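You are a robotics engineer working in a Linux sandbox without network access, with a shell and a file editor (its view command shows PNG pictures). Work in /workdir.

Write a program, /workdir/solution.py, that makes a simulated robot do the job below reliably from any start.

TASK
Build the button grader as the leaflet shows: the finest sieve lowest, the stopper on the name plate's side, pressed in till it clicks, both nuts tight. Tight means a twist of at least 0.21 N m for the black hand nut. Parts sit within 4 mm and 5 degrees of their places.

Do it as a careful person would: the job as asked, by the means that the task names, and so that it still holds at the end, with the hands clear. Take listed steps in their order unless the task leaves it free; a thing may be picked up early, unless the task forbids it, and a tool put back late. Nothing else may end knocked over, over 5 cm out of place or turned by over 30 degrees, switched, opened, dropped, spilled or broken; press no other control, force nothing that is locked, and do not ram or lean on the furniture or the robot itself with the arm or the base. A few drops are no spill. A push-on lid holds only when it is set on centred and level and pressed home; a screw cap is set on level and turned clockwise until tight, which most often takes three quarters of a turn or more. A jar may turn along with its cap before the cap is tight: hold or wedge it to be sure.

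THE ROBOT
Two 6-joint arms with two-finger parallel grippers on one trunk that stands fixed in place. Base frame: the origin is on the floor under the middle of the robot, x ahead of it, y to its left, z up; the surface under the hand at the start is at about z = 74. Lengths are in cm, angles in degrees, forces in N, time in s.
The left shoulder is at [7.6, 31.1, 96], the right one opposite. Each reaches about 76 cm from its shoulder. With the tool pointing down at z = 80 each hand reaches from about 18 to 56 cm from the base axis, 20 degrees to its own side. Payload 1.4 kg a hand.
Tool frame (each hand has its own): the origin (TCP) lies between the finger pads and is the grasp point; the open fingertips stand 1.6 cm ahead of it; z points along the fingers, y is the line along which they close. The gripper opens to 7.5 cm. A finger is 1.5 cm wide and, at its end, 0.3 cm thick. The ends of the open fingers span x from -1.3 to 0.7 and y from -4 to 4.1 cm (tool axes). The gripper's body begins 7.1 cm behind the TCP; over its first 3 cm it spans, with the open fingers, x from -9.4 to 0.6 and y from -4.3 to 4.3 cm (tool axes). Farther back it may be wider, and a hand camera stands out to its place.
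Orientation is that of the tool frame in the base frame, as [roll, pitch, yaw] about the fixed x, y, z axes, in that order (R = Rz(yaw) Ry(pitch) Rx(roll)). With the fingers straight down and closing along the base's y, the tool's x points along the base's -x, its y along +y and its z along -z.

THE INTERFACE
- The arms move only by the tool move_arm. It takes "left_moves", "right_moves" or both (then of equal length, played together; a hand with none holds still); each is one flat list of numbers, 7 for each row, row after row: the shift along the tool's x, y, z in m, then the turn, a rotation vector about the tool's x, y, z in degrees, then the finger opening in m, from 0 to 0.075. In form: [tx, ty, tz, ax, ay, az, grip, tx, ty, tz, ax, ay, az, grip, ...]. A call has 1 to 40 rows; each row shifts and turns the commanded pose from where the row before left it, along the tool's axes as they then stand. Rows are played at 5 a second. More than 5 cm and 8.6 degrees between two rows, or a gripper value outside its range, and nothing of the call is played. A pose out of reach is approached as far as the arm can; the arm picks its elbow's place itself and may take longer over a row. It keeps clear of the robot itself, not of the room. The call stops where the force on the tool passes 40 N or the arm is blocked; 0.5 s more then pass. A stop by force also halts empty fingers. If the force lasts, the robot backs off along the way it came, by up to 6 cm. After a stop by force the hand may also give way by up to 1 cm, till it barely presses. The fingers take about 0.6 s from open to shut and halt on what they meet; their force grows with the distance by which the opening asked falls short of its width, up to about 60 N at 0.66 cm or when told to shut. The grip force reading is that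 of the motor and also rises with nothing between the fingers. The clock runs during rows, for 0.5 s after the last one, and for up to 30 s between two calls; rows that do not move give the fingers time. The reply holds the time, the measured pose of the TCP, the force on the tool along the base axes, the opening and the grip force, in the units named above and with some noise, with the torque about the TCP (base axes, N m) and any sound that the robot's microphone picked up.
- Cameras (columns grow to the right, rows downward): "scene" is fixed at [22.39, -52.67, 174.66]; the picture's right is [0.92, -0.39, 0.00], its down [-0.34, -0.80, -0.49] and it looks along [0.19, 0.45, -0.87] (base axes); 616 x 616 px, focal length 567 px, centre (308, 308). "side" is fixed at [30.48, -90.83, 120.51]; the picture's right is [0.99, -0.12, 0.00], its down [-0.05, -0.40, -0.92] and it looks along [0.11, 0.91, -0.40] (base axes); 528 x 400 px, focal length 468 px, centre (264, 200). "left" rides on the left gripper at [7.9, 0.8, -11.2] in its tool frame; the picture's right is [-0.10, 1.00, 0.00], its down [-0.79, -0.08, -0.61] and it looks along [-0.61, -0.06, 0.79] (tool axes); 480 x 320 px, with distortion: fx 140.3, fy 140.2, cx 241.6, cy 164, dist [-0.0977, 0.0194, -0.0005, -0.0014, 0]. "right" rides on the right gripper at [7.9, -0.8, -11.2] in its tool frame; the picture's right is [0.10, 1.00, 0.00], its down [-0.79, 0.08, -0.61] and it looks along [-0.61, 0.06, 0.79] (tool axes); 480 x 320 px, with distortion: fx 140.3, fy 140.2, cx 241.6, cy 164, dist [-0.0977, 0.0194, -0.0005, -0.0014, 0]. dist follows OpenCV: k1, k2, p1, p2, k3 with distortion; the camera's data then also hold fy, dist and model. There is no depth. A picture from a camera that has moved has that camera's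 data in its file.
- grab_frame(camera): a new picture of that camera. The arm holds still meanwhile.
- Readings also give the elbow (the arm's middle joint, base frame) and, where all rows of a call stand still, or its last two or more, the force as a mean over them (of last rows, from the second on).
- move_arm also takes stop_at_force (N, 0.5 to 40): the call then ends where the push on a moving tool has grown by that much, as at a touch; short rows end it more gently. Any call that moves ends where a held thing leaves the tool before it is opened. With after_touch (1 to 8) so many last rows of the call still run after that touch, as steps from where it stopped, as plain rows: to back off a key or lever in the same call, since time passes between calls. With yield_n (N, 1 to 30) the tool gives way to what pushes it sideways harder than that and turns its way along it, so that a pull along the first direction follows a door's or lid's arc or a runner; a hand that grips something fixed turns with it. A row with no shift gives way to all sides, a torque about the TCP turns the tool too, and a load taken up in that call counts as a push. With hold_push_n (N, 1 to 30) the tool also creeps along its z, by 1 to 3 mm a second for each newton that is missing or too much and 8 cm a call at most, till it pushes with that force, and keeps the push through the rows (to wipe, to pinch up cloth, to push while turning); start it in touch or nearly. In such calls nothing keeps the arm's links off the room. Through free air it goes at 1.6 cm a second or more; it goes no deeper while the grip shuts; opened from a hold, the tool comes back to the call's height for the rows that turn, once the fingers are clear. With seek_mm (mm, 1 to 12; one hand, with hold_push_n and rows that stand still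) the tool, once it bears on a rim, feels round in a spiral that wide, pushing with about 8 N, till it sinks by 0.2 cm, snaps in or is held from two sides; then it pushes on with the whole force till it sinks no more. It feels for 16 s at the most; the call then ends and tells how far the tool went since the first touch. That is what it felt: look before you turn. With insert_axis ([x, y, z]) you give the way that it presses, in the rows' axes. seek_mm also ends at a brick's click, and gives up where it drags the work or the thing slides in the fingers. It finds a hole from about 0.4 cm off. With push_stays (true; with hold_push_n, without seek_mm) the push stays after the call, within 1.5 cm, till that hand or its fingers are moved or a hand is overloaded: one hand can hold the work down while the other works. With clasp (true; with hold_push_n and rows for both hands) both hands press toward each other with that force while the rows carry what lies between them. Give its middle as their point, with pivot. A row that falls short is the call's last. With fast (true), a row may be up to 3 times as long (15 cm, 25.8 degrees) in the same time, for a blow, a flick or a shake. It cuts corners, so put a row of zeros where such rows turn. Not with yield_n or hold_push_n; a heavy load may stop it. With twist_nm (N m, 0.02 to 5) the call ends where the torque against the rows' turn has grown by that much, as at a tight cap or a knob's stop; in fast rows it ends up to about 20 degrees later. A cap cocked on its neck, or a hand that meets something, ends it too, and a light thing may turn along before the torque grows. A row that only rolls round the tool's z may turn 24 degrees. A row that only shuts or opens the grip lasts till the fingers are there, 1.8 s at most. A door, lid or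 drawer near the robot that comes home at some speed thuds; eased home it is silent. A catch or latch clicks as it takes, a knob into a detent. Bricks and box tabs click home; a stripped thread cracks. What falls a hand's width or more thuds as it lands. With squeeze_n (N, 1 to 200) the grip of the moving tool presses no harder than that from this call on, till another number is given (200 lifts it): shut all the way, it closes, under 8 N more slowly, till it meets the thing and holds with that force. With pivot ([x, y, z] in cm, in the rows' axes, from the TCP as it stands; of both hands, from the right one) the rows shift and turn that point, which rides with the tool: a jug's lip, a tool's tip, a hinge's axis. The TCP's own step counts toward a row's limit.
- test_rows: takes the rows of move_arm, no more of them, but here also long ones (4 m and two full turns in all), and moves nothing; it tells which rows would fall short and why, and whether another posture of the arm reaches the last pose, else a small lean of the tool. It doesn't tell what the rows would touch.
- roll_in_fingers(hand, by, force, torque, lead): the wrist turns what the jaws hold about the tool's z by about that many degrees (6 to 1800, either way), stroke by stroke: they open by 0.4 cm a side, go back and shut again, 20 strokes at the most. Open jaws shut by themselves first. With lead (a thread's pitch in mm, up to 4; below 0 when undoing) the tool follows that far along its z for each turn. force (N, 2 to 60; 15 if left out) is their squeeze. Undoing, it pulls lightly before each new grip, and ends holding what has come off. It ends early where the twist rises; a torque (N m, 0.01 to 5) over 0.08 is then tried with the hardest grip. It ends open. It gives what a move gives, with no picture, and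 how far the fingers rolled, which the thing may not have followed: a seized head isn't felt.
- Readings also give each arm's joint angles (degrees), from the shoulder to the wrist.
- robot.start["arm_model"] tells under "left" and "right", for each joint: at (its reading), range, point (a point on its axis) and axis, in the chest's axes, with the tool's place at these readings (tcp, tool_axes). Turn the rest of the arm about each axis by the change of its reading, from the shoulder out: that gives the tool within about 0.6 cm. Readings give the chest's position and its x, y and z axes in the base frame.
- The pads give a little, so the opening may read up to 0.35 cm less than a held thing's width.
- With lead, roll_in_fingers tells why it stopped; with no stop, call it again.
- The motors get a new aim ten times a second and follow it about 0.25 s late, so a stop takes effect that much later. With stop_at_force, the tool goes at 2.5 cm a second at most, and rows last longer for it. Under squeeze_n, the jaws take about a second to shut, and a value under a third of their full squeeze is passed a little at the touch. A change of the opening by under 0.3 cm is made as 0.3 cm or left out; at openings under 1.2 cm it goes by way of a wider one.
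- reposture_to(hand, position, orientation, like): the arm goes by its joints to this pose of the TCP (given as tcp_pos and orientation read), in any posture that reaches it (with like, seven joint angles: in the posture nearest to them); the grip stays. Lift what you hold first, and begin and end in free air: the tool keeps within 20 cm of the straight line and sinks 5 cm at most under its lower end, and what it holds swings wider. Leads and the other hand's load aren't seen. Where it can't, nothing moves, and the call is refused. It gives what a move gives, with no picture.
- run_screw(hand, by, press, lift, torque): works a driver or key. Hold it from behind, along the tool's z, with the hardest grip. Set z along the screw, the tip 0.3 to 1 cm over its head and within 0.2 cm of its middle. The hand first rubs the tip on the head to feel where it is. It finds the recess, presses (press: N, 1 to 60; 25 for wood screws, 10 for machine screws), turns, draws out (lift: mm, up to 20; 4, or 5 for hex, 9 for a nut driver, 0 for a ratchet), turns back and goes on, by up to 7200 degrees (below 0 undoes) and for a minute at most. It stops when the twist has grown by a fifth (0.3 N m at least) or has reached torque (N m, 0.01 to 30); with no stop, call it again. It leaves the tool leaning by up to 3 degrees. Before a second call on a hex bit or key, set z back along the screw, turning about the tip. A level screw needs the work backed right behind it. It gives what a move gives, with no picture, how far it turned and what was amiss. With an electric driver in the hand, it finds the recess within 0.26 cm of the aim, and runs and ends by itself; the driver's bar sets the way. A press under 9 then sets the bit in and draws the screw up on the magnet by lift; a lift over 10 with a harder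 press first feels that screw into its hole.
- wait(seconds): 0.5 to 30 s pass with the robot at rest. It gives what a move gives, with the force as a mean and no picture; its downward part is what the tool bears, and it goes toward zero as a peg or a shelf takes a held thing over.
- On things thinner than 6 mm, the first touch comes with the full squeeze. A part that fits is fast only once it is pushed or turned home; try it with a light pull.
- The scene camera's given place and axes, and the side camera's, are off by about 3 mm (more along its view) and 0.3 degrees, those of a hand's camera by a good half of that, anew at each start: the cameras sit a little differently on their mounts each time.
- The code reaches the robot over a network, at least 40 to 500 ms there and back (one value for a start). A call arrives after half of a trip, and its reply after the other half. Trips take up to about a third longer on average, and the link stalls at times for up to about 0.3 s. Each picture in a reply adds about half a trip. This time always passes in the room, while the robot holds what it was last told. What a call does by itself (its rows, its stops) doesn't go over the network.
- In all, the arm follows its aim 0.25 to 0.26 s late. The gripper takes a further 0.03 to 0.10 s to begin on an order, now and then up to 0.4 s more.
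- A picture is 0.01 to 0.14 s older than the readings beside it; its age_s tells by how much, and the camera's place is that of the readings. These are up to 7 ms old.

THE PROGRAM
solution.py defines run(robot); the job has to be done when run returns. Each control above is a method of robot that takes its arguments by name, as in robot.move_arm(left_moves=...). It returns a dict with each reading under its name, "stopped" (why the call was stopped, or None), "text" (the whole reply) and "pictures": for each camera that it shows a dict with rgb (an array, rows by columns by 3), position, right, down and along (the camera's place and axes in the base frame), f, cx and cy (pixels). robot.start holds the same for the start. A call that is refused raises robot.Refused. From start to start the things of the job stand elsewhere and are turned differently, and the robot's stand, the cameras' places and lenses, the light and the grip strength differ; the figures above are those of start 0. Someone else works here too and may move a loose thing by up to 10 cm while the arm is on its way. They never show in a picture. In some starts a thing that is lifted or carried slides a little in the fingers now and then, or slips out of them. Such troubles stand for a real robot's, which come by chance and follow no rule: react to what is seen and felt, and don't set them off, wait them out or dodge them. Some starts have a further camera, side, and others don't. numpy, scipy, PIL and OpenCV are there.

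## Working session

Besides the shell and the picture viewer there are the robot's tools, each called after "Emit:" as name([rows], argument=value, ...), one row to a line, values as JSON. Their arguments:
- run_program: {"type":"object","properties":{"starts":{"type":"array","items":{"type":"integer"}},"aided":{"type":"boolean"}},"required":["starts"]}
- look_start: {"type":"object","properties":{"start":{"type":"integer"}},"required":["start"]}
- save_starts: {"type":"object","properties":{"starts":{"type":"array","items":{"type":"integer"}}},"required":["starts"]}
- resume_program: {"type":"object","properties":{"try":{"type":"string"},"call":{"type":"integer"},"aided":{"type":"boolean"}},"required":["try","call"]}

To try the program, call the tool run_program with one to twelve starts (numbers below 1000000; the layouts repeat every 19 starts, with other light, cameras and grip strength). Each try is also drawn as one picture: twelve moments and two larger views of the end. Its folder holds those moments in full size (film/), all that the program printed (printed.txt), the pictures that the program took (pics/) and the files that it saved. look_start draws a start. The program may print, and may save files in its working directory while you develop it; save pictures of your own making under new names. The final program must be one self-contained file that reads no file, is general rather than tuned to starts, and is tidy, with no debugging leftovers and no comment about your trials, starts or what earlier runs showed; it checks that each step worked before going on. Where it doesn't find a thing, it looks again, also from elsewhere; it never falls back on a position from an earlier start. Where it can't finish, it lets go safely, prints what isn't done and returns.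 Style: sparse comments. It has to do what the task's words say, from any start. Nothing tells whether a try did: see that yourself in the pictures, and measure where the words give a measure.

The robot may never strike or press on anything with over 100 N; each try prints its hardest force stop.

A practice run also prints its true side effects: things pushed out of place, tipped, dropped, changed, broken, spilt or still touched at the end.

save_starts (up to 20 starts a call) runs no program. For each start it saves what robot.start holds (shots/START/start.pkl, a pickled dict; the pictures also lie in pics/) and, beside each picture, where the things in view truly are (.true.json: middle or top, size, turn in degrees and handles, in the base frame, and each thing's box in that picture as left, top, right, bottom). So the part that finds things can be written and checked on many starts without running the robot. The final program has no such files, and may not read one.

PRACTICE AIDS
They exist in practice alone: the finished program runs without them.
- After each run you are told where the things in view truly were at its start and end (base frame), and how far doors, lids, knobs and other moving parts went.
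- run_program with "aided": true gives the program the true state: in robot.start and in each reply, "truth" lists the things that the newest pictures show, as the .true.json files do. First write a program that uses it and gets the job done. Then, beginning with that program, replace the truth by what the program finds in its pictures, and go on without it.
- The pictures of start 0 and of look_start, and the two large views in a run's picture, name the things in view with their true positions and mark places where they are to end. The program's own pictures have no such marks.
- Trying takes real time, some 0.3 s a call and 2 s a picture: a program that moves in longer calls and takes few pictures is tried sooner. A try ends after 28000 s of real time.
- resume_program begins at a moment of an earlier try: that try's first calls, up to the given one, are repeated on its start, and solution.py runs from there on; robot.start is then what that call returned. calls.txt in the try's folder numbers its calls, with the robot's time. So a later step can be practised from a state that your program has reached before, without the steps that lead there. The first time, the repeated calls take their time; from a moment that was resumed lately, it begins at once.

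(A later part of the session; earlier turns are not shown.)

```bash
cd /workdir; cat src/e_find.py src/f_arm.py src/g_world.py
```

```text
# ---------------------------------------------------------------- finding things

# Height of the top face, its paints, and the turn after which it looks the same.
LOOKS = dict({kind: (3.0, (kind,), 90) for kind in TRAYS}, white=(3.0, ("white", "floor"), 90),
             base=(3.3, ("walnut", "frame"), 180), lid=(1.8, ("pine", "handle"), 180), bar=(1.2, ("bar",), 180),
             stopper=(2.1, ("orange",), 1), nut=(1.6, ("nut", "brass"), 1), buffer=(1.0, ("rubber",), 1))


@functools.lru_cache(None)
def stencils(kind, yaw, cell):
    """Seen from above: the weights of each paint of a thing, then of the table round it."""
    n = int((norm(SHAPES[kind].high[:2]) + 1.5) / cell)
    P, eye = grid(np.arange(-n, n + 1) * cell, np.arange(-n, n + 1) * cell, TABLE), np.array([0, 0, 3e3])
    paint = cast(eye, unit(P.reshape(-1, 3) - eye), [Body(flat(0, 0, TABLE, yaw), kind=kind)])[1].reshape(P.shape[:2])
    away = cv2.distanceTransform((paint == 0).astype(np.uint8), cv2.DIST_L2, 3) * cell
    masks = [paint == PAINT[name] for name in LOOKS[kind][1]] + [(away > 0.35) & (away < 1.25)]
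    return np.float32([mask[::-1, ::-1] / mask.sum() for mask in masks])


def resemblance(view, kind, P, cell):
    """For each point of a grid: how much the picture looks like a thing there, at which yaw, and the view's say."""
    _, paints, period = LOOKS[kind]
    tone, shown = view.sample(P)
    size = [fft.next_fast_len(n + 64, True) for n in shown.shape]
    maps = fft.rfft2(np.float32([likeness(tone, PAINT[name]) * shown for name in paints + ("table",)]).round(3), size)
    best, turn = np.zeros((2,) + shown.shape)
    for yaw in range(0, period, 6 if kind == "bar" else 10):
        weights = stencils(kind, yaw, cell)
        n = weights.shape[1] // 2
        *fills, margin = fft.irfft2(maps * fft.rfft2(weights, size), size)[:, n:n + P.shape[0], n:n + P.shape[1]]
        score = fills[0] * (0.5 + fills[-1] if len(fills) > 1 else 1) * (0.15 + margin)
        best, turn = np.maximum(best, score), np.where(score > best, yaw, turn)
    return best, turn, shown * (view.focal[0] / norm(P - view.camera.W[:3, 3])) ** 2


def candidates(views, kind, others, count):
    """Likely places of a kind of thing, each with the view that shows it; those on which the views agree come first."""
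    cell = 0.45 if SHAPES[kind].radius > 3 else 0.3
    P = grid(np.arange(10, 92, cell), np.arange(-62, 82, cell), TABLE + LOOKS[kind][0])
    scores, turns, says = np.stack([resemblance(view, kind, P, cell) for view in views], 1)
    for body in others:
        scores[:, (np.abs(apply(inv(body.W), P)[..., :2]) < body.shape.high[:2] + 0.5).all(-1)] = 0
    agreed = (says * [cv2.dilate(score, np.ones((9, 9))) for score in scores]).sum(0) / (says.sum(0) + 5)
    found = []
    for view, score, turn in zip(views, scores * agreed, turns):
        for _ in range(count):
            k = np.unravel_index(score.argmax(), score.shape)
            if score[k] > 0.003:
                found.append((score[k], view, flat(*P[k][:2], TABLE, turn[k])))
            score[norm(P - P[k]) < 1 + SHAPES[kind].high[1]] = 0
    return [entry[1:] for entry in sorted(found, key=lambda entry: -entry[0])]


def unexplained(view, kind, scene, table):
    """For every other pixel: the depth of the known scene, and how much better a kind of thing suits its colour."""
    tone, P, eye = tones(view.rgb[::2, ::2]) - view.light, view.rays(2), view.camera.W[:3, 3]
    depth, paint, slope = view.expect(P, scene)
    own = np.max([likeness(tone, PAINT[name], s) for name in LOOKS[kind][1] for s in (0, 0.5, 1)], 0)
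    own *= lookup(table, eye + unit(P - eye) * depth[..., None]) > 0
    return depth, cv2.GaussianBlur(own - likeness(tone, paint, slope), (3, 3), 0)


def tumbled(views, kind, still, table, start):
    """Poses at any height and lean in which a thing covers unexplained colour, bred from random ones near the start."""
    shape, random = SHAPES[kind], np.random.default_rng(len(still))
    core = random.uniform(shape.low, shape.high, (3000, 3))
    core = core[np.any([(core @ normals.T < offsets - 0.15).all(1) for normals, offsets, paint in shape.solids
                        if list(PAINTS)[paint] in LOOKS[kind][1]], 0)][:70]
    charts = [(view, *unexplained(view, kind, still, table)) for view in views]

    def worth(places, turns):
        P = places[:, None] + core @ turns.transpose(0, 2, 1)
        total = -20 * np.maximum(TABLE - P[..., 2], 0)
        for view, depth, gain in charts:
            uv = view.project(P)
            v, u = np.moveaxis(np.clip(np.round(uv[..., ::-1] / 2).astype(int), 0, np.array(gain.shape) - 1), -1, 0)
            total += gain[v, u] * view.inside(uv) * (norm(P - view.camera.W[:3, 3]) < depth[v, u] + 0.5)
        return total.mean(1) - 0.1 * np.maximum(norm(places[:, :2] - start[:2]) - 15, 0)

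    def turning(count, sigma):
        return Rotation.from_rotvec(random.normal(0, sigma, (count, 3)), degrees=True).as_matrix()

    places = np.c_[random.normal(start[:2], 8, (30000, 2)), TABLE + np.minimum(random.exponential(5, 30000), 24)]
    turns = turning(30000, (22, 22, 0)) @ turning(30000, (0, 0, 180))
    values = np.concatenate([worth(places[k:k + 3000], turns[k:k + 3000]) for k in range(0, 30000, 3000)])
    best = np.argsort(-values)[:60]
    places, turns, values = places[best], turns[best], values[best]
    for sigma in np.geomspace(2, 0.15, 30):
        near = np.repeat(places, 30, 0) + random.normal(0, sigma * 0.6, (1800, 3))
        turned = turning(1800, 6 * sigma) @ np.repeat(turns, 30, 0)
        brood = worth(near, turned).reshape(60, 30)
        better, child = brood.max(1) > values, np.arange(60) * 30 + brood.argmax(1)
        places[better], turns[better], values[better] = near[child[better]], turned[child[better]], brood.max(1)[better]
    found = []
    for k in np.argsort(-values):
        if all(norm(places[k] - W[:3, 3]) + 0.1 * norm(rotvec(turns[k].T @ W[:3, :3])[:2]) > 2 for W in found):
            found.append(pose(places[k], turns[k]))
    return found[:5]


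# ---------------------------------------------------------------- an arm with soft, sticking joints

STICKING = np.array([0.42, 0.65, 0.5, 0.38, 0.35, 0.36])
JITTER = np.array([0.1, 0.18, 0.24, 0.2, 0.14, 0.12])
JOINT_SETS = np.array(list(itertools.product((0, 1), repeat=6)))
STIFFNESS = np.radians([80, 80, 80, 10, 10, 10])
BACKLASH = 0.18
WEIGHTS = dict(dict.fromkeys(TRAYS, 1.2), lid=1.0, bar=1.2)
WOBBLE = np.array([0.08] * 3 + [0.15] * 3)
STRIDE = np.array([2.6, 2.6, 2.2, 6.5, 5.0, 5.0])
ARM_BALLS = [(1, (0, 0, 20), 4.5), (2, (0, 0, 0), 5.0), (2, (3, 0, 3), 4.7)] + [(2, (x, 0, 6), 5.0) for x in range(6, 23, 3)] \
    + [(2, (24.5, 0, 6), 4.8), (3, (3.7, 0, 0), 4.2), (3, (4, 0, 3.5), 4.2), (3, (7.4, 0, 3.5), 4.2), (3, (7.2, 0, 7.3), 3.6),
       (4, (0, 0, 0), 4.2)]


@functools.lru_cache(None)
def tool_balls(width):
    """Balls (x, y, z, radius) that fill the gripper and its camera."""
    balls = [(-4.4, 0, z, 3.4) for z in (-12, -15)] + [(0.5, 0, -12.5, 1.6), (3, 0, -13, 1.5), (5.5, 0, -13, 1.5)]
    balls += [(8.5, y, -12, 1.7) for y in (-0.8, 0.8)]
    balls += [(x, y, -8.5, 1.5) for x in (-8.1, -5.6, -3.2, -0.7) for y in (-2.9, -1, 1, 2.9)]
    for z, r in ((1.35, 0.25), (0.3, 0.35), (-1, 0.5), (-2.4, 0.7), (-4, 0.95), (-5.8, 1.15)):
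        far = max(-1.3 - 1.2 * (1.6 - z), -9.4) + r
        balls += [(x, s * (width / 2 + r), z, r) for x in np.linspace(far, 0.7 - r, 2 + int(-far / 2)) for s in (1, -1)]
    return np.array(balls)


def read_pose(reply, name):
    return pose(reply[name + "_tcp_pos"], Rotation.from_euler("xyz", reply[name + "_orientation"], degrees=True).as_matrix())


class Arm:
    def __init__(self, name, belief, start):
        self.name, self.belief, self.side = name, belief, 1 if name == "left" else -1
        self.origin = pose(np.round(start["chest position"]) + (6, 30 * self.side, 0))
        self.shoulder = Body(self.origin @ twist(np.array([0, 0, 0, 0, -0.8, 0])))
        self.linkage = Linkage(self.shoulder)
        self.hand = Body(parent=self.linkage)
        self.command = read_pose(start, name)
        self.camera = Body(inv(self.command) @ camera_pose(start["pictures"][name]), self.hand)
        belief.reset(self.shoulder, (1.2, 0.4, 0.3, 0.3, 0.6, 0.3))
        belief.reset(self.linkage, (0.4, 0.5, 0.7, 3, 2, 3, 0, 0.03, 0.03, 0.2, 0.4, 0))
        belief.reset(self.hand, WOBBLE)
        belief.reset(self.camera, [0.17] * 3 + [0.2] * 3)
        self.linkage.set(joint_angles(inv(self.origin) @ self.command))
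        self.pushing, self.grip, self.last_grip, self.held, self.failed = np.zeros(6), 7.5, 7.5, None, []
        self.adrift, self.trail = False, np.zeros((0, 6))
        self.forget()
        self.read(start)

    def read(self, reply, route=()):
        """Takes in a reply; the first joint's link trails its motor by a backlash."""
        before = self.linkage.q
        q = joint_angles(inv(self.origin) @ read_pose(reply, self.name))
        turn = before[0]
        if len(route):
            turn = route[-1][0]
        q[0] = np.clip(turn, q[0] - BACKLASH, q[0] + BACKLASH)
        keep = np.exp(-norm(q - before) / 25 - 0.1 * (len(route) > 0))
        self.hand.T = twist(keep * untwist(self.hand.T))
        self.belief.loosen(self.hand, WOBBLE * np.sqrt(1 - keep ** 2), keep)
        self.linkage.set(q)
        self.width, self.torque = reply[self.name + "_gripper_width"], np.array(reply[self.name + "_torque"])
        self.hand.shape = gripper_shape(round(self.width, 1))

    @property
    def place(self):
        return coordinates(self.hand.W)

    @property
    def lag(self):
        """How far the joints stand behind their command."""
        return joint_angles(inv(self.origin) @ self.command) - self.linkage.q

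    def rough_angles(self, T):
        return joint_angles(inv(self.shoulder.W) @ T @ inv(self.hand.T))

    def angles(self, T):
        """The joint readings at which the tool is truly at T."""
        return self.linkage.read_angles(self.rough_angles(T))

    def jacobian(self, point):
        """Shift of a point that rides on the tool, and turn, for a degree of each joint."""
        motion = self.linkage.motion()[:, :6]
        return np.vstack([motion[:3] + np.cross(motion[3:].T, point).T, np.degrees(motion[3:])])

    def lead_for(self, q, force):
        """By how much the command must lead each joint for the tool to bear its load and push with this force."""
        frames = link_frames(q)
        axes = np.stack([frame[..., :3, axis] for frame, axis in zip(frames, AXES)], -2)
        points = np.stack([frame[..., :3, 3] for frame in frames[:6]], -2)
        moments = np.cross(frames[6][..., None, :3, 3] - points, force)
        if self.held:
            moments += np.cross((frames[6] @ self.held.T)[..., None, :3, 3] - points, WEIGHTS.get(self.held.kind, 0.15) * UP)
        return (axes * moments).sum(-1) / 100 / STIFFNESS

    def give(self, q, push):
        """How far the command must lie beyond the tool for a push downward."""
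        return norm((link_frames(q + self.lead_for(q, -push * UP))[-1] - link_frames(q)[-1])[..., :3, 3])

    def trim(self, T, weights):
        """Joint angles that come near T by moving only the joints that gain more than they jitter, and the error now."""
        J = self.jacobian((self.held or self.hand).W[:3, 3]) * np.array(weights)[:, None]
        error = J @ (self.angles(T) - self.linkage.q)
        some = J * JOINT_SETS[:, None]
        steps = np.linalg.solve(some.transpose(0, 2, 1) @ some + 5e-4 * np.eye(6), (error @ some)[..., None])[..., 0]
        cost = norm(steps @ J.T - error) ** 2 + 5e-4 * norm(steps) ** 2 + JOINT_SETS @ (norm(J.T) * JITTER) ** 2
        return self.linkage.q + steps[cost.argmin()], norm(error)

    def frames(self, q):
        return [self.shoulder.W @ frame for frame in link_frames(self.linkage.true_angles(q))]

    def limbs(self, q):
        return [Body(frame, shape=shape) for frame, shape in zip(self.frames(q)[1:], LIMBS)]

    def balls(self, q, width, load=None):
        frames, tool = self.frames(q), tool_balls(round(width, 1))
        if load is not None:
            tool = np.vstack([tool, np.c_[load, np.zeros(len(load))]])
        links = np.stack([frames[k][..., :3, :] @ np.r_[centre, 1] for k, centre, _ in ARM_BALLS], -2)
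        hand = np.einsum("...ij,nj->...ni", frames[-1][..., :3, :3], tool[:, :3]) + frames[-1][..., None, :3, 3]
        return np.concatenate([links, hand], -2), np.r_[[ball[2] for ball in ARM_BALLS], tool[:, 3]]

    def route(self, places, pace=1.0):
        """Joint angles, row by row, along straight legs through the places."""
        here, route = self.place, []
        for there in places:
            count = int(1.3 * norm((there - here) / STRIDE) / pace) + 1
            s = np.arange(1, count + 1) / count
            s -= 0.1 * np.sin(2 * np.pi * s) * (count > 3)
            route += list(self.angles(tool_poses(here + s[:, None] * (there - here))))
            here = there
        return route

    def rows(self, route, force):
        """Rows (in cm) whose command leads each joint by as much as it sticks; a joint that is to stay is not led."""
        rows = [[0] * 6 + [self.grip]] * (0 if self.grip == self.last_grip else 2)
        last, command, self.pushing, self.last_grip = self.linkage.q, self.command, np.zeros(6), self.grip
        for q in route:
            self.pushing = np.clip(self.pushing + (q - last) / 0.12, -1, 1)
            self.force += unit(force - self.force) * min(norm(force - self.force), 3.0)
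            aim = q + self.lead[:, 0] + self.pushing * self.lead[:, 1] + self.lead_for(q, self.force)
            target, last = self.origin @ link_frames(np.clip(aim, LOWEST - 1.5, HIGHEST + 1.5))[-1], q
            step = untwist(inv(command) @ target)
            for left in range(int(max(norm(step[:3]) / 4.5, norm(step[3:]) / 8)) + 1, 0, -1):
                step = untwist(inv(command) @ target) / left
                rows.append([*step, self.grip])
                command = command @ twist(step)
        return rows + [[0] * 6 + [self.grip]]

    def forget(self):
        """The lead that each joint needs has a steady part and one against the way it moves."""
        self.lead, self.lead_cov, self.force = np.c_[np.zeros(6), STICKING], np.zeros((6, 2, 2)), np.zeros(3)
        self.unsettle(3, 0.7)

    def unsettle(self, steady, sticking=0.0):
        self.lead_cov += np.diag([steady, sticking]) ** 2 * JITTER[:, None, None] ** 2

    def learn(self, before):
        """After a move through free air: a Kalman step on the leads."""
        moved = self.linkage.q - before
        self.unsettle(min(0.3 + 0.05 * norm(moved), 2.5), min(0.08 + 0.01 * norm(moved), 0.5))
        way = np.where(np.abs(self.pushing) > 0.95, self.pushing * (moved * self.pushing > -0.05),
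                       np.sign(moved) * (np.abs(moved) > 0.25) * (norm(moved) < 3))
        shown = np.c_[np.abs(way), way]
        link = np.einsum("jab,jb->ja", self.lead_cov, shown)
        gain = link / ((link * shown).sum(1) + JITTER ** 2)[:, None]
        surprise = self.lag - self.lead_for(self.linkage.q, self.force) - (self.lead * shown).sum(1)
        self.lead += gain * np.clip(surprise, -1.5, 1.5)[:, None]
        self.lead_cov -= gain[:, :, None] * link[:, None]
        self.lead = np.c_[np.clip(self.lead[:, 0], -2.5, 2.5), np.clip(self.lead[:, 1], 0.5 * STICKING, 1.7 * STICKING)]


# ---------------------------------------------------------------- the room as the robot knows it

FLAT = np.array([1, 1, 0.02, 0.1, 0.1, 3])
FREE = np.array([1, 1, 1, 4, 4, 4])
WIDE, NARROW = (20, 12, 7, 4, 2.5), (8, 4, 2.5)
MISTAKES = dict(bar=(pose((2.5, 0, 0)), pose((-2.5, 0, 0))), lid=(flat(0, 0, 0, 90), flat(0, 0, 0, -90)))
Fit = collections.namedtuple("Fit", "score merit thing")
MAP_X, MAP_Y = np.arange(0.0, 100), np.arange(-70.0, 90)
# The shelf that carries the arms.
SHELF_EDGE, SHELF_TOP = 16.0, 85.6
SHELF = Body(shape=Shape(hulls=[slab((0, SHELF_EDGE), (-43, 43), (79.6, SHELF_TOP))]))


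class World:
    def __init__(self, robot):
        self.robot, self.belief, self.things, self.views = robot, Belief(), [], []
        self.arms = {name: Arm(name, self.belief, robot.start) for name in HANDS}
        self.cameras = {name: arm.camera for name, arm in self.arms.items()}
        for name, picture in robot.start["pictures"].items():
            if name not in self.cameras:
                self.cameras[name] = Body(camera_pose(picture))
                self.belief.reset(self.cameras[name], (0.4, 0.4, 0.7, 0.35, 0.35, 0.35))
        self.table = self.tall = self.support = None
        self.lost, self.latched = {}, False

    @property
    def scene(self):
        return self.things + [SHELF] + [body for arm in self.arms.values() for body in (arm.hand, *arm.limbs(arm.linkage.q))]

    @property
    def standing(self):
        return [thing for thing in self.things if thing.chain()[-1].kind]

    def all(self, kind):
        return [thing for thing in self.things if thing.kind == kind]

    def other(self, arm):
        return self.arms["left" if arm.name == "right" else "right"]

    def hang(self, thing, parent, W, sigma):
        thing.parent, thing.T = parent, W if parent is None else inv(parent.W) @ W
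        self.belief.reset(thing, sigma)

    def listen(self, reply):
        """Notes the sounds of the stopper going in and coming loose."""
        for sound in re.findall(r"\b(snap|click|pop)", reply["text"].partition("heard")[2]):
            self.latched = sound != "pop"
        return reply

    def look(self, *names):
        """Takes pictures and fits all known things to them; returns the views and each thing's support."""
        views = [View(self.listen(self.robot.grab_frame(camera=name))["pictures"][name], self.cameras[name]) for name in names]
        self.support = {}
        if self.things:
            doubt = max(self.belief.doubt(view.camera, self.things[0])[3:].max() for view in views)
            self.support = self.belief.fit(views, self.things, self.scene, WIDE if doubt > 1.2 else NARROW)
        for name, view in zip(names, views):
            view.measure_light(self.scene)
            self.views.append((name, view, view.camera.W, {arm: (arm.linkage.q, arm.hand.shape) for arm in self.arms.values()}))
        del self.views[:-20]
        return views, self.support

    def recall(self, count):
        """The last views with the arms as they then stood; those of the survey are placed anew."""
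        recalled = []
        for name, view, W, postures in self.views[-count:]:
            hands = {arm.name: Body(arm.frames(q)[-1], shape=shape) for arm, (q, shape) in postures.items()}
            if self.table is None:
                W = hands[name].W @ self.cameras[name].T if name in hands else self.cameras[name].W
            view = copy.copy(view)
            limbs = [limb for arm, (q, _) in postures.items() for limb in arm.limbs(q)]
            view.camera, view.robot = Body(W), [*hands.values(), *limbs, SHELF]
            recalled.append(view)
        return recalled

    def judge(self, kind, W, views, still, free=False):
        """The best fit that begins at W or at a place easily mistaken for it."""
        fits = [fit_alone(Body(W, kind=kind), views, still, free)]
        if fits[0].score > 0.5:
            fits += [fit_alone(Body(fits[0].thing.W @ T, kind=kind), views, still, free) for T in MISTAKES.get(kind, ())]
        return max(fits, key=lambda fit: fit.merit + 0.1 * (fit is fits[0]))

    def has_rival(self, thing):
        """Whether the last view shows the thing better at another place."""
        views, still = self.recall(1), [other for other in self.standing if other is not thing]
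        own = self.judge(thing.kind, thing.W, views, still, on_side(thing.W))
        off = inv(own.thing.W) @ thing.W
        if norm(off[:3, 3]) > 0.8 or thing.kind == "lid" and abs(yaw_of(off)) > 45:
            return True
        rivals = [self.judge(thing.kind, W, views, still) for _, W in candidates(views, thing.kind, still, 2)
                  if norm((W - thing.W)[:3, 3]) < 14]
        return any(rival.score > max(own.score + 0.1, 1) and norm((rival.thing.W - own.thing.W)[:3, 3]) > 0.6 for rival in rivals)

    def turn_round(self, thing, views):
        """Settles which way round the name plate or the lid's hole is."""
        turned = Body(thing.W @ flat(0, 0, 0, 180), kind=thing.kind)
        still = [other for other in self.standing if other is not thing]
        if sum(view.prefers(still + [turned], still + [thing], thing)[0] for view in views) > 0:
            self.hang(thing, None, turned.W, 0.2 * freedom(thing))

    def flat_fits(self, kind, views):
        fits, still = [], self.standing
        for first, W in candidates(views, kind, still, 3):
            if all(norm((W - fit.thing.W)[:3, 3]) > 2 or fit.score < 1 for fit in fits):
                fits.append(self.judge(kind, W, sharpest(views, W, first), still))
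                if len(fits) == 10 or sum(fit.score > 1.5 for fit in fits) == KIT[kind] - len(self.all(kind)):
                    break
        return fits

    def free_fit(self, kind, views, lost, more):
        """The best fit for a thing that was lost, and may have come to rest on its side or on other things."""
        still, places, random = self.standing, [lost], np.random.default_rng(len(views))
        if SHAPES[kind].radius > 3:
            places += more + tumbled(sharpest(views, flat(*lost[:2, 3], TABLE)), kind, still, self.table, lost[:3, 3])
        else:
            places += [laid_over(kind, W, yaw) for W in more for yaw in range(0, 360, 45)]
        fits = [self.judge(kind, W, sharpest(views, W), still, True) for W in places]
        for k in range(24 * (SHAPES[kind].radius > 3)):
            W = sorted(fits, key=lambda fit: -fit.merit)[k % 3].thing.W @ twist(random.normal(0, FREE * (1.3, 1.3, 1, 2, 2, 1)))
            fits.append(fit_alone(Body(W, kind=kind), sharpest(views, W), still, True))
        W = max(fits, key=lambda fit: fit.merit).thing.W
        return self.judge(kind, flat(*W[:2, 3], TABLE, yaw_of(W)) if on_table(W) else W, sharpest(views, W), still, not on_table(W))

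    def weed(self, count):
        """Drops the things that the last views do not bear out."""
        views = self.recall(count)
        for thing in list(self.things):
            others = [other for other in self.things if other is not thing]
            if fit_alone(Body(thing.W, kind=thing.kind), sharpest(views, thing.W), others, False).score < 0.6:
                self.things = others

    def search(self, kinds, count, least=1.0):
        """Looks in the last views for the missing things of these kinds."""
        views = self.recall(count)
        for kind in (kind for kind in kinds if len(self.all(kind)) < KIT[kind]):
            fits = sorted(self.flat_fits(kind, views), key=lambda fit: -fit.merit)
            if kind in self.lost and not (fits and fits[0].score > 1.5):
                free = self.free_fit(kind, views, self.lost[kind], [fit.thing.W for fit in fits[:2]])
                fits = [free] if SHAPES[kind].radius > 3 else sorted(fits + [free], key=lambda fit: -fit.merit)
            for score, _, thing in fits:
                twins = self.all(kind)
                if score > least and len(twins) < KIT[kind] and all(norm((thing.W - twin.W)[:3, 3]) > 2 for twin in twins):
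                    self.things.append(thing)
                    self.belief.reset(thing, 0.7 * freedom(thing))
                    if kind in ("base", "lid"):
                        self.turn_round(thing, views)

    def map_table(self):
        """Where the bare table is, and how far each spot is from tall things behind the work."""
        P = grid(MAP_X, MAP_Y, TABLE)
        yes, no = np.zeros((2,) + P.shape[:2])
        for view in self.recall(len(self.views)):
            tone, shown = view.sample(P)
            weight = shown * view.bare_table(P, self.things) / norm(P - view.camera.W[:3, 3]) ** 2
            like = likeness(tone * (0.7, 1, 1), PAINT["table"]) > 0.25
            yes, no = yes + weight * like, no + weight * ~like
        table = yes > 0.6 * no
        for thing in self.things:
            table |= (np.abs(apply(inv(thing.W), P)[..., :2]) < thing.shape.high[:2] + 0.5).all(-1)
        foreign = cv2.morphologyEx(np.uint8(~table), cv2.MORPH_OPEN, np.ones((6, 6)))
        self.table = cv2.distanceTransform(1 - foreign, cv2.DIST_L2, 5) - 1
        self.tall = cv2.distanceTransform(1 - foreign * (P[..., 0] > 50), cv2.DIST_L2, 5) - 0.5


def on_table(W):
    return W[2, 3] < TABLE + 0.6 and lean_of(W) < 3


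def on_side(W):
    return W[2, 3] < TABLE + 2.5 and 55 < lean_of(W) < 125


def laid_over(kind, W, yaw):
    shape = SHAPES[kind]
    return flat(*W[:2, 3], TABLE + shape.high[1], yaw) @ pose(R=rot((90, 0, 0))) @ pose(-shape.middle)


def freedom(thing):
    return (FLAT if on_table(thing.W) else FREE) * (1, 1, 1, 1, 1, 1.5 * (thing.shape.radius > 3))


def fit_alone(thing, views, still, free):
    """Fits a proposed thing, flat or free to lean; its score is over 1 where edges and colours both agree."""
    own, scene, edges = Belief(), still + [thing], np.zeros(2)
    own.reset(thing, 2 * (FREE if free else FLAT) * (1, 1, 1, 1, 1, 1.5 * (thing.shape.radius > 3)))
    for k, some in enumerate([views] if free else [[view] for view in views]):
        own.loosen(thing, 0.15 * FLAT)
        edges += own.fit(some, [thing], scene, (4, 2.5) if k else (10, 6, 4, 2.5))[thing]
    colours = sum(view.prefers(scene, still, thing) for view in views)
    scores = edges[1] / (edges[0] + 8) / 0.45, colours[0] / (colours[1] + 10) / 0.2
    return Fit(min(scores), 2 * scores[0] + min(scores[1], 2), thing)


def sharpest(views, W, first=None):
    return sorted(views, key=lambda view: blur(view, W) * (view is not first))[:4]


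def blur(view, W):
    """Centimetres to a pixel at a place; huge where the view does not hold it."""
    Q = apply(inv(view.camera.W), W[:3, 3])
    return norm(Q) / view.focal[0] if Q[2] > 2 and view.inside(view.lens(Q)) else 1e3


def lookup(chart, P):
    i, j = (np.clip(np.round(P[..., k] - axis[0]).astype(int), 0, len(axis) - 1) for k, axis in enumerate((MAP_X, MAP_Y)))
    return chart[i, j]
```

```bash
cd /workdir; cat src/h_plan.py src/i_moves.py
```

```text
# ---------------------------------------------------------------- planning

TRUNK = [(np.eye(4), (0, SHELF_EDGE, 43, 1.2, 79.3, SHELF_TOP + 0.8))] + [(pose((0, y, 0)), (6, 0, 0, 6.5, 85, 104)) for y in (30, -30)]
# Width of the place where a thing is held, and the opening that goes round it.
WIDTHS = dict({kind: (0.8, 2.8) for kind in TRAYS}, lid=(2.1, 4.2), bar=(2.2, 4.2), buffer=(2.15, 4.0),
              nut=(2.9, 4.8), stopper=(2.95, 4.8))
Grasp = collections.namedtuple("Grasp", "T family opening width cost skew", defaults=[0])


def hold(x, y, tip, heading, tilt):
    """The tool pose whose pads meet the upright line at (x, y) and reach down to the height tip."""
    across = -0.3 + 0.016 * tilt
    drop = ((0.7 if tilt > 0 else -1.3) - across) * np.sin(np.radians(tilt))
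    return tool_poses((x, y, tip + drop, heading, tilt, 0)) @ pose((-across, 0, -1.6))


def askew(T, angle):
    return pose(T[:3, 3], rot(angle * UP) @ T[:3, :3]) if angle else T


def over(T, height):
    """Tool poses drawn up: straight, or along the fingers where these lean away from the camera."""
    T = T.copy()
    T[..., :3, 3] += height * np.where(T[..., 2:3, 0] > 0.1, T[..., :3, 2] / T[..., 2:3, 2], UP)
    return T


@functools.lru_cache(None)
def grasps(kind):
    """Ways to hold a thing; those of one family differ only by a turn that leaves the thing the same."""
    found, (width, opening) = [], WIDTHS[kind]
    for tilt in range(-30, 56, 5):
        cost = (max(abs(tilt - 12) - 8, 0) / 14) ** 2
        if kind in TRAYS:
            for way, s, quarter in itertools.product((1, -1), (-3, -1.5, 0, 1.5), range(4)):
                T = flat(0, 0, 0, 90 * quarter) @ hold(s, 5.29 * way, max(1.25, 0.07 * tilt - 1.9), 0, tilt)
                found.append(Grasp(T, (tilt, way, s), opening, width, cost + 0.1 * s * s))
        elif kind == "lid":
            for way, s in itertools.product((0, 180), (-1.5, 0, 1.5)):
                found.append(Grasp(flat(0, 0, 0, way) @ hold(s, 0, 1.7, 0, tilt), (tilt, way, s), opening, width, cost + 0.1 * s * s))
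            found += [Grasp(hold(0, 0, 1.7, way, tilt), (tilt, way), 7.5, 5.9, cost + 1) for way in (90, -90)]
        elif kind == "bar":
            for way, s in itertools.product((0, 180), (-4, -2, 0, 2)):
                found.append(Grasp(flat(0, 0, 0, way) @ hold(s, 0, 0.15, 0, tilt), (tilt, s), opening, width, cost + 0.08 * s * s))
        else:
            tip = dict(buffer=0.15, nut=0.4, stopper=1.05)[kind]
            found += [Grasp(hold(0, 0, tip, heading, tilt), tilt, opening, width, cost) for heading in range(0, 360, 10)]
    return found


def side_grasps(kind):
    """Ways to hold a small part or the bar while it lies with its y axis up."""
    _, radius, top = SHAPES[kind].high
    width, headings, shifts, tip = (top, (0, 180), (-2, 0, 2), 0) if kind == "bar" else (2 * radius, (90, -90), (0,), -0.7)
    return [Grasp(pose(R=rot((-90, 0, 0))) @ hold(s, 0.6 - top, tip, heading, tilt), tilt, width + 2, width, 0.1 * s * s)
            for s in shifts for heading in headings for tilt in range(-30, 56, 10)]


def load_points(kind, in_hand):
    shape = SHAPES[kind]
    return apply(in_hand, shape.points[shape.rank < 80 / len(shape.points)])


def shortfall(value, need, want):
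    return np.where(value < need, np.inf, np.clip((want - value) / (want - need), 0, 1) ** 2)


def slack(q):
    return np.minimum(q - LOWEST, HIGHEST - q).min(-1)


class Planner:
    """Judges the poses of one arm among the things that stand round it."""

    def __init__(self, world, arm, things=None, neighbour=True, push=0):
        self.world, self.arm, self.push = world, arm, push
        things = [thing for thing in world.things if thing.parent is not arm.hand] if things is None else things
        blocks = TRUNK + [(thing.W, block) for thing in things for block in BLOCKS[thing.kind]]
        if neighbour:
            other = world.other(arm)
            centres, radii = other.balls(other.linkage.q, other.width)
            chosen = (radii > 3) | (np.arange(len(radii)) % 3 == 0)
            blocks += [(pose(c), (0, 0, 0, r + 0.7, -r - 0.5, r + 0.5)) for c, r in zip(centres[chosen], radii[chosen])]
        self.frames = np.float32([inv(W @ pose((b[0], 0, (b[4] + b[5]) / 2))) for W, b in blocks])
        self.sizes = np.float32([(b[1], b[2], (b[5] - b[4]) / 2, b[3]) for _, b in blocks])

    def distances(self, P, chosen=slice(None)):
        frames, sizes = self.frames[chosen], self.sizes[chosen]
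        local = (np.float32(P) @ frames[:, :3, :3].reshape(-1, 3).T).reshape(len(P), -1, 3) + frames[:, :3, 3]
        x, y, z = np.moveaxis(np.abs(local) - sizes[:, :3], -1, 0)
        side = np.hypot(np.maximum(x, 0), np.maximum(y, 0)) + np.minimum(np.maximum(x, y), 0) - sizes[:, 3]
        return np.hypot(np.maximum(side, 0), np.maximum(z, 0)) + np.minimum(np.maximum(side, z), 0)

    def room(self, q, width, load=None, berth=0.0):
        """For each posture the least distance to things, to the table, and to what stands tall behind the work."""
        centres, radii = self.arm.balls(q, width, load)
        radii[:len(ARM_BALLS)] += berth
        near = self.distances(centres[:, ::7].reshape(-1, 3)).min(0) < 11
        near[0] = True
        gaps = self.distances(centres.reshape(-1, 3), near).min(1).reshape(len(q), -1) - radii
        floor = (centres[..., 2] - radii - TABLE)
        tall = np.maximum(lookup(self.world.tall, centres) - radii, floor - 28) if self.world.tall is not None else floor + 9
        return gaps.min(1), floor, tall.min(1)

    def pose_costs(self, width, *stages):
        """How awkward each of several short moves is; a stage holds one pose of each."""
        T = np.stack(stages, 1)
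        cost = np.full(len(T), np.inf)
        usable = np.flatnonzero(slack(self.arm.rough_angles(T)).min(1) > -6)
        q = self.arm.angles(T[usable])
        cost[usable] = 6 * shortfall(slack(q).min(1), 0, 14) + np.square(q[:, 0, 4:] / (55, 100)).sum(1)
        if self.push:
            cost[usable] += np.maximum(self.arm.give(q[:, 0], self.push) - 10, 0) ** 2 / 4
        eye, tip = T.mean(1)[:, :3] @ self.arm.camera.T[:, 3], T[:, 0, :3, 3]
        sight = eye[:, 0] + (tip - eye)[:, 0] * np.maximum(eye[:, 2] - SHELF_TOP, 0) / np.maximum((eye - tip)[:, 2], 0.1)
        cost += 6 * shortfall(np.where(tip[:, 2] < SHELF_TOP, sight, 99), SHELF_EDGE, SHELF_EDGE + 2)
        for failed in self.arm.failed:
            cost += 8 * np.exp(-norm((coordinates(T[:, 0]) - failed) / (4, 4, 4, 25, 15, 99)) ** 2)
        q, usable = q[np.isfinite(cost[usable])], np.flatnonzero(np.isfinite(cost))
        for k in range(0, len(usable), 60):
            gap, floor, tall = self.room(q[k:k + 60].reshape(-1, 6), width)
            awkward = 8 * shortfall(gap, 0.15, 1.3) + 8 * shortfall(floor[:, :len(ARM_BALLS) + 7].min(1), 0.3, 1.5) + 20 * shortfall(tall, -9, 2)
            cost[usable[k:k + 60]] += awkward.reshape(-1, len(stages)).max(1)
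        return cost

    def path(self, goal, width, load=None):
        """Places to pass on a clear way to the goal; they are kept, since the way in is often the way out."""
        for effort in range(4):
            places = self.search(goal, width, load, effort)
            if len(places):
                self.arm.trail = np.array([self.arm.place, *places])[::-1]
                return places
        self.arm.failed += [self.arm.place, goal]
        raise NoWay(f"no clear way for the {self.arm.name} hand")

    def search(self, goal, width, load, effort):
        """The shortest way through a random graph whose legs are checked when they are first wanted."""
        start, scale = self.arm.place, np.array([1, 1, 1, 5, 3, 2])

        def cost_of(places, need):
            q = self.arm.angles(tool_poses(places))
            gap, floor, tall = self.room(q, width, load, 1.0 - effort / 3)
            gap = np.minimum(gap, floor.min(1))
            return 6 * shortfall(gap, need, 3.0) + shortfall(slack(q), spare, 6) + 30 * shortfall(tall, -9, 3), gap

        def passing(places):
            least = np.min([0.3 * norm(places[:, :3] - end[:3]) + own for end, own in zip(ends, need)], 0)
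            return cost_of(places, np.minimum(least, 1.0 - 0.2 * effort))[0]

        def climb(place):
            """Short steps up and out of a tight place."""
            for _ in range(16):
                steps = place + random.normal(0, 0.8 * scale * (1, 1, 1, 1, 1, 0), (80, 6))
                place = steps[np.argmin(passing(steps) + passing((steps + place) / 2) - 3 * steps[:, 2])]
                yield place

        ends = np.array([goal, start])
        spare = min(0, slack(self.arm.linkage.q) - 1, max(slack(self.arm.angles(tool_poses(goal))) - 1, -3.5))
        need = np.minimum(cost_of(ends, -9)[1] - 0.15, 1.0)
        random = np.random.default_rng(effort)
        share = random.uniform(-0.1, 1.1, (260, 1)) + random.normal(0, 0.2, (260, 6))
        far = start + share * (goal - start) + random.normal((0, 0, 4, 0, 0, 0), (8, 8, 5, 15, 6, 0), (260, 6))
        near = [end + (-back * np.cos(np.radians(end[3] * turn)), -back * np.sin(np.radians(end[3] * turn)), up, 0, 0, 0)
                for end in ends for up in (0, 3, 7, 13) for back, turn in ((0, 0), (6, 0), (13, 0), (6, 1), (13, 1))]
        close = np.repeat(ends, 150 * effort, 0)
        close += random.normal((0, 0, 2, 0, 0, 0), (5, 5, 3, 12, 8, 0), close.shape) * random.uniform(0.3, 2, (len(close), 1))
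        scatter = np.vstack([near, random.permutation(np.vstack([far, close]))])
        if load is not None and effort < 2:
            scatter[:, 4:] = (start + goal)[4:] / 2
        nodes, legs = ends, []
        for end, chain in ((1, self.arm.trail), (1, [*climb(start)]), (0, [*climb(goal)])) if effort else ():
            numbers = [end, *range(len(nodes), len(nodes) + len(chain))]
            nodes, legs = np.vstack([nodes, chain]), legs + list(zip(numbers, numbers[1:]))
        nodes = np.vstack([nodes, scatter[cost_of(scatter, 1.2 - 0.2 * effort)[0] < 3 + 3 * effort][:150 + 70 * effort]])
        lengths = norm((nodes[:, None] - nodes) / scale)
        costs, checked = lengths + 5, np.zeros(lengths.shape, bool)
        for attempt in range(1200):
            for a, b in legs:
                places = np.linspace(nodes[a], nodes[b], int(lengths[a, b] / 1.2) + 3)
                costs[a, b] = costs[b, a] = costs[a, b] + 1.2 * passing(places).sum()
                checked[a, b] = checked[b, a] = True
            total, previous = dijkstra(costs * np.where(checked, 1, 1.15 + attempt / 150), indices=0, return_predecessors=True)
            if np.isinf(total[1]):
                break
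            way = [1]
            while way[-1]:
                way.append(previous[way[-1]])
            legs = [leg for leg in zip(way, way[1:]) if not checked[leg]]
            if not legs:
                return nodes[way[1:]]
        return []

    def grasp_costs(self, kind, W, rise, skews=(0,)):
        """For each family of grasps its best member on a thing at W, with the cost; a skewed grip turns the thing."""
        options, best = [grasp._replace(skew=skew, opening=min(grasp.opening + abs(skew) / 20, 7.5))
                         for grasp in grasps(kind) for skew in skews], {}
        for opening in {grasp.opening for grasp in options}:
            some = [grasp for grasp in options if grasp.opening == opening]
            T = W @ np.array([askew(grasp.T, grasp.skew) for grasp in some])
            for grasp, cost in zip(some, self.pose_costs(opening, T, over(T, rise))):
                cost += grasp.cost + (grasp.skew / 12) ** 2
                if cost < best.get(grasp.family, (np.inf,))[0]:
                    best[grasp.family] = (cost, grasp)
        return best

    def stroke_costs(self, W, rise):
        """For each tilt the grasp from which a nut at W turns clockwise best, with the cost and the angle."""
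        options, best = grasps("nut"), {}
        T = W @ np.array([grasp.T for grasp in options])
        costs = self.pose_costs(options[0].opening, T, raised(T, rise)).reshape(-1, 36)
        for steps in range(3, 12):
            worst = np.max([np.roll(costs, k, 1) for k in range(steps + 1)], 0).ravel()
            for grasp, cost in zip(options, worst + 10 * shortfall(steps, 2, 12)):
                if cost + grasp.cost < best.get(grasp.family, (np.inf,))[0]:
                    best[grasp.family] = (cost + grasp.cost, grasp, 10 * steps)
        return best

    def clear(self, kind, W):
        """Whether a thing at W would stand free on the table."""
        edges = SHAPES[kind].points[::3]
        P = apply(W, np.vstack([edges, edges[::3] / 2]))
        return self.distances(P).min() > 2.2 and lookup(self.world.table, P).min() > 2


# ---------------------------------------------------------------- moving

# Places of the left hand from which it surveys the table; the right hand's are mirrored.
SURVEY = ((24, 30, 101, 0, 6), (31, 11, 103, -35, 12), (40, 17, 103, -80, 22), (52, 27, 102, -5, 36),
          (40, 40, 101, 75, 16), (33, 50, 99, 15, 8))
REST = (24, 42, 100, 5, 8)
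# What errors in x, y, z and about them count for.
EVEN = (1, 1, 0.7, 0.08, 0.08, 0.1)


def mirrored(arm, place):
    return np.r_[place, 0] * (1, arm.side, 1, arm.side, 1, 1)


class Mover:
    def __init__(self, robot):
        self.robot, self.world = robot, World(robot)
        self.arms, self.belief = self.world.arms, self.world.belief

    def play(self, arm, route, free=True, force=(0, 0, 0), **options):
        """Plays a route of joint angles; free says that the hand touches nothing. Returns why it stopped, if it did."""
        before, rows = arm.linkage.q, np.array(arm.rows(route, force), float)
        for some in np.split(rows, range(40, len(rows), 40)):
            moves = {arm.name + "_moves": (some / (100, 100, 100, 1, 1, 1, 100)).ravel().tolist()}
            reply = self.world.listen(self.robot.move_arm(**moves, **options))
            stopped, touched = reply["stopped"], "leant on" in reply["text"]
            short = re.search(r"out of reach.*?row (\d+)", reply["text"])
            for row in some[:int(short[1])] if short else some:
                arm.command = arm.command @ twist(row[:6])
            if stopped or touched or short:
                break
        arm.read(reply, route)
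        self.world.other(arm).read(reply)
        if stopped:
            arm.command = read_pose(reply, arm.name)
        if stopped or touched or short:
            arm.forget()
            arm.adrift = True
        elif free and len(route):
            arm.learn(before)
        if short and len(route) and norm(route[-1] - arm.linkage.q) > 6:
            arm.failed.append(arm.place)
            raise Trouble(f"the {arm.name} hand fell short")
        if touched:
            raise Trouble("an arm touched something")
        if stopped and not ("twist_nm" in options and "torque" in stopped):
            raise Trouble(f"a move was stopped: {stopped}")
        return stopped

    def grip(self, arm, opening, squeeze=200):
        arm.grip = opening
        self.world.views.clear()
        self.play(arm, [], squeeze_n=squeeze)
        width = opening
        for _ in range(3):
            if abs(arm.width - width) < 0.1:
                break
            width = arm.width
            self.play(arm, [])

    def reach(self, arm, T, within=0.15, weights=EVEN):
        """Goes straight to a pose near by and corrects till the tool is there."""
        if arm.trim(T, weights)[1] > 0.8:
            self.slide(arm, T, 0.4)
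        for _ in range(5):
            q, error = arm.trim(T, weights)
            if error < within or np.allclose(q, arm.linkage.q):
                break
            if error > 2.5:
                arm.adrift = True
                raise Trouble(f"the {arm.name} hand is held back")
            self.play(arm, [q])

    def travel(self, arm, T, opening=None):
        """Goes round things to a pose; the fingers take their new opening where they are first clear."""
        load = None if arm.held is None else load_points(arm.held.kind, arm.held.T)
        planner = Planner(self.world, arm)
        route = arm.route(planner.path(coordinates(T), max(arm.width, opening or 0), load), 1.0 if load is None else 0.7)
        if opening is not None:
            q = np.array([arm.linkage.q] + route)
            gaps = np.min([planner.room(q, width)[0] for width in np.linspace(arm.width, opening, 3)], 0)
            clear = np.argmax(np.minimum(gaps, 1.0))
            if clear:
                self.play(arm, route[:clear])
            arm.grip, route = opening, route[clear:]
        self.play(arm, route)

    def slide(self, arm, T, pace=0.4, free=True):
        self.play(arm, arm.route([coordinates(T)], pace), free)

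    def rest(self, arm):
        if norm(arm.place - mirrored(arm, REST)) > 6:
            self.travel(arm, tool_poses(mirrored(arm, REST)))
        if arm.adrift:
            self.anchor(arm)

    def anchor(self, arm):
        """A call that ends early leaves the commanded pose only roughly known; this sets it to where the arm stands."""
        name, now = arm.name, self.world.listen(self.robot.wait(seconds=0.5))
        place, angles, joints = (list(now[f"{name}_{key}"]) for key in ("tcp_pos", "orientation", "joint angles"))
        with contextlib.suppress(self.robot.Refused):
            arm.read(self.world.listen(self.robot.reposture_to(hand=name, position=place, orientation=angles, like=joints)))
            arm.command, arm.adrift = read_pose(now, name), False
            arm.forget()

    def survey(self):
        world = self.world
        large = [kind for kind in KIT if SHAPES[kind].radius > 3 and kind != "bar"]
        world.look("scene")
        world.search(large, 1)
        for arm in self.arms.values():
            clear = arm.place + (-2, 0, max(0, 101 - arm.place[2]), 0, 0, 0)
            self.play(arm, arm.route([clear, mirrored(arm, SURVEY[0])]))
        for arm in self.arms.values():
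            for place in SURVEY:
                self.play(arm, arm.route([mirrored(arm, place)]))
                world.look(arm.name)
                if len(world.things) < 3:
                    world.search(large, 1)
            self.play(arm, arm.route([mirrored(arm, REST)]))
        world.look("scene")
        world.weed(13)
        world.search(KIT, 13)
        for thing in world.all("base") + world.all("lid"):
            world.turn_round(thing, world.recall(13))
        world.map_table()
```

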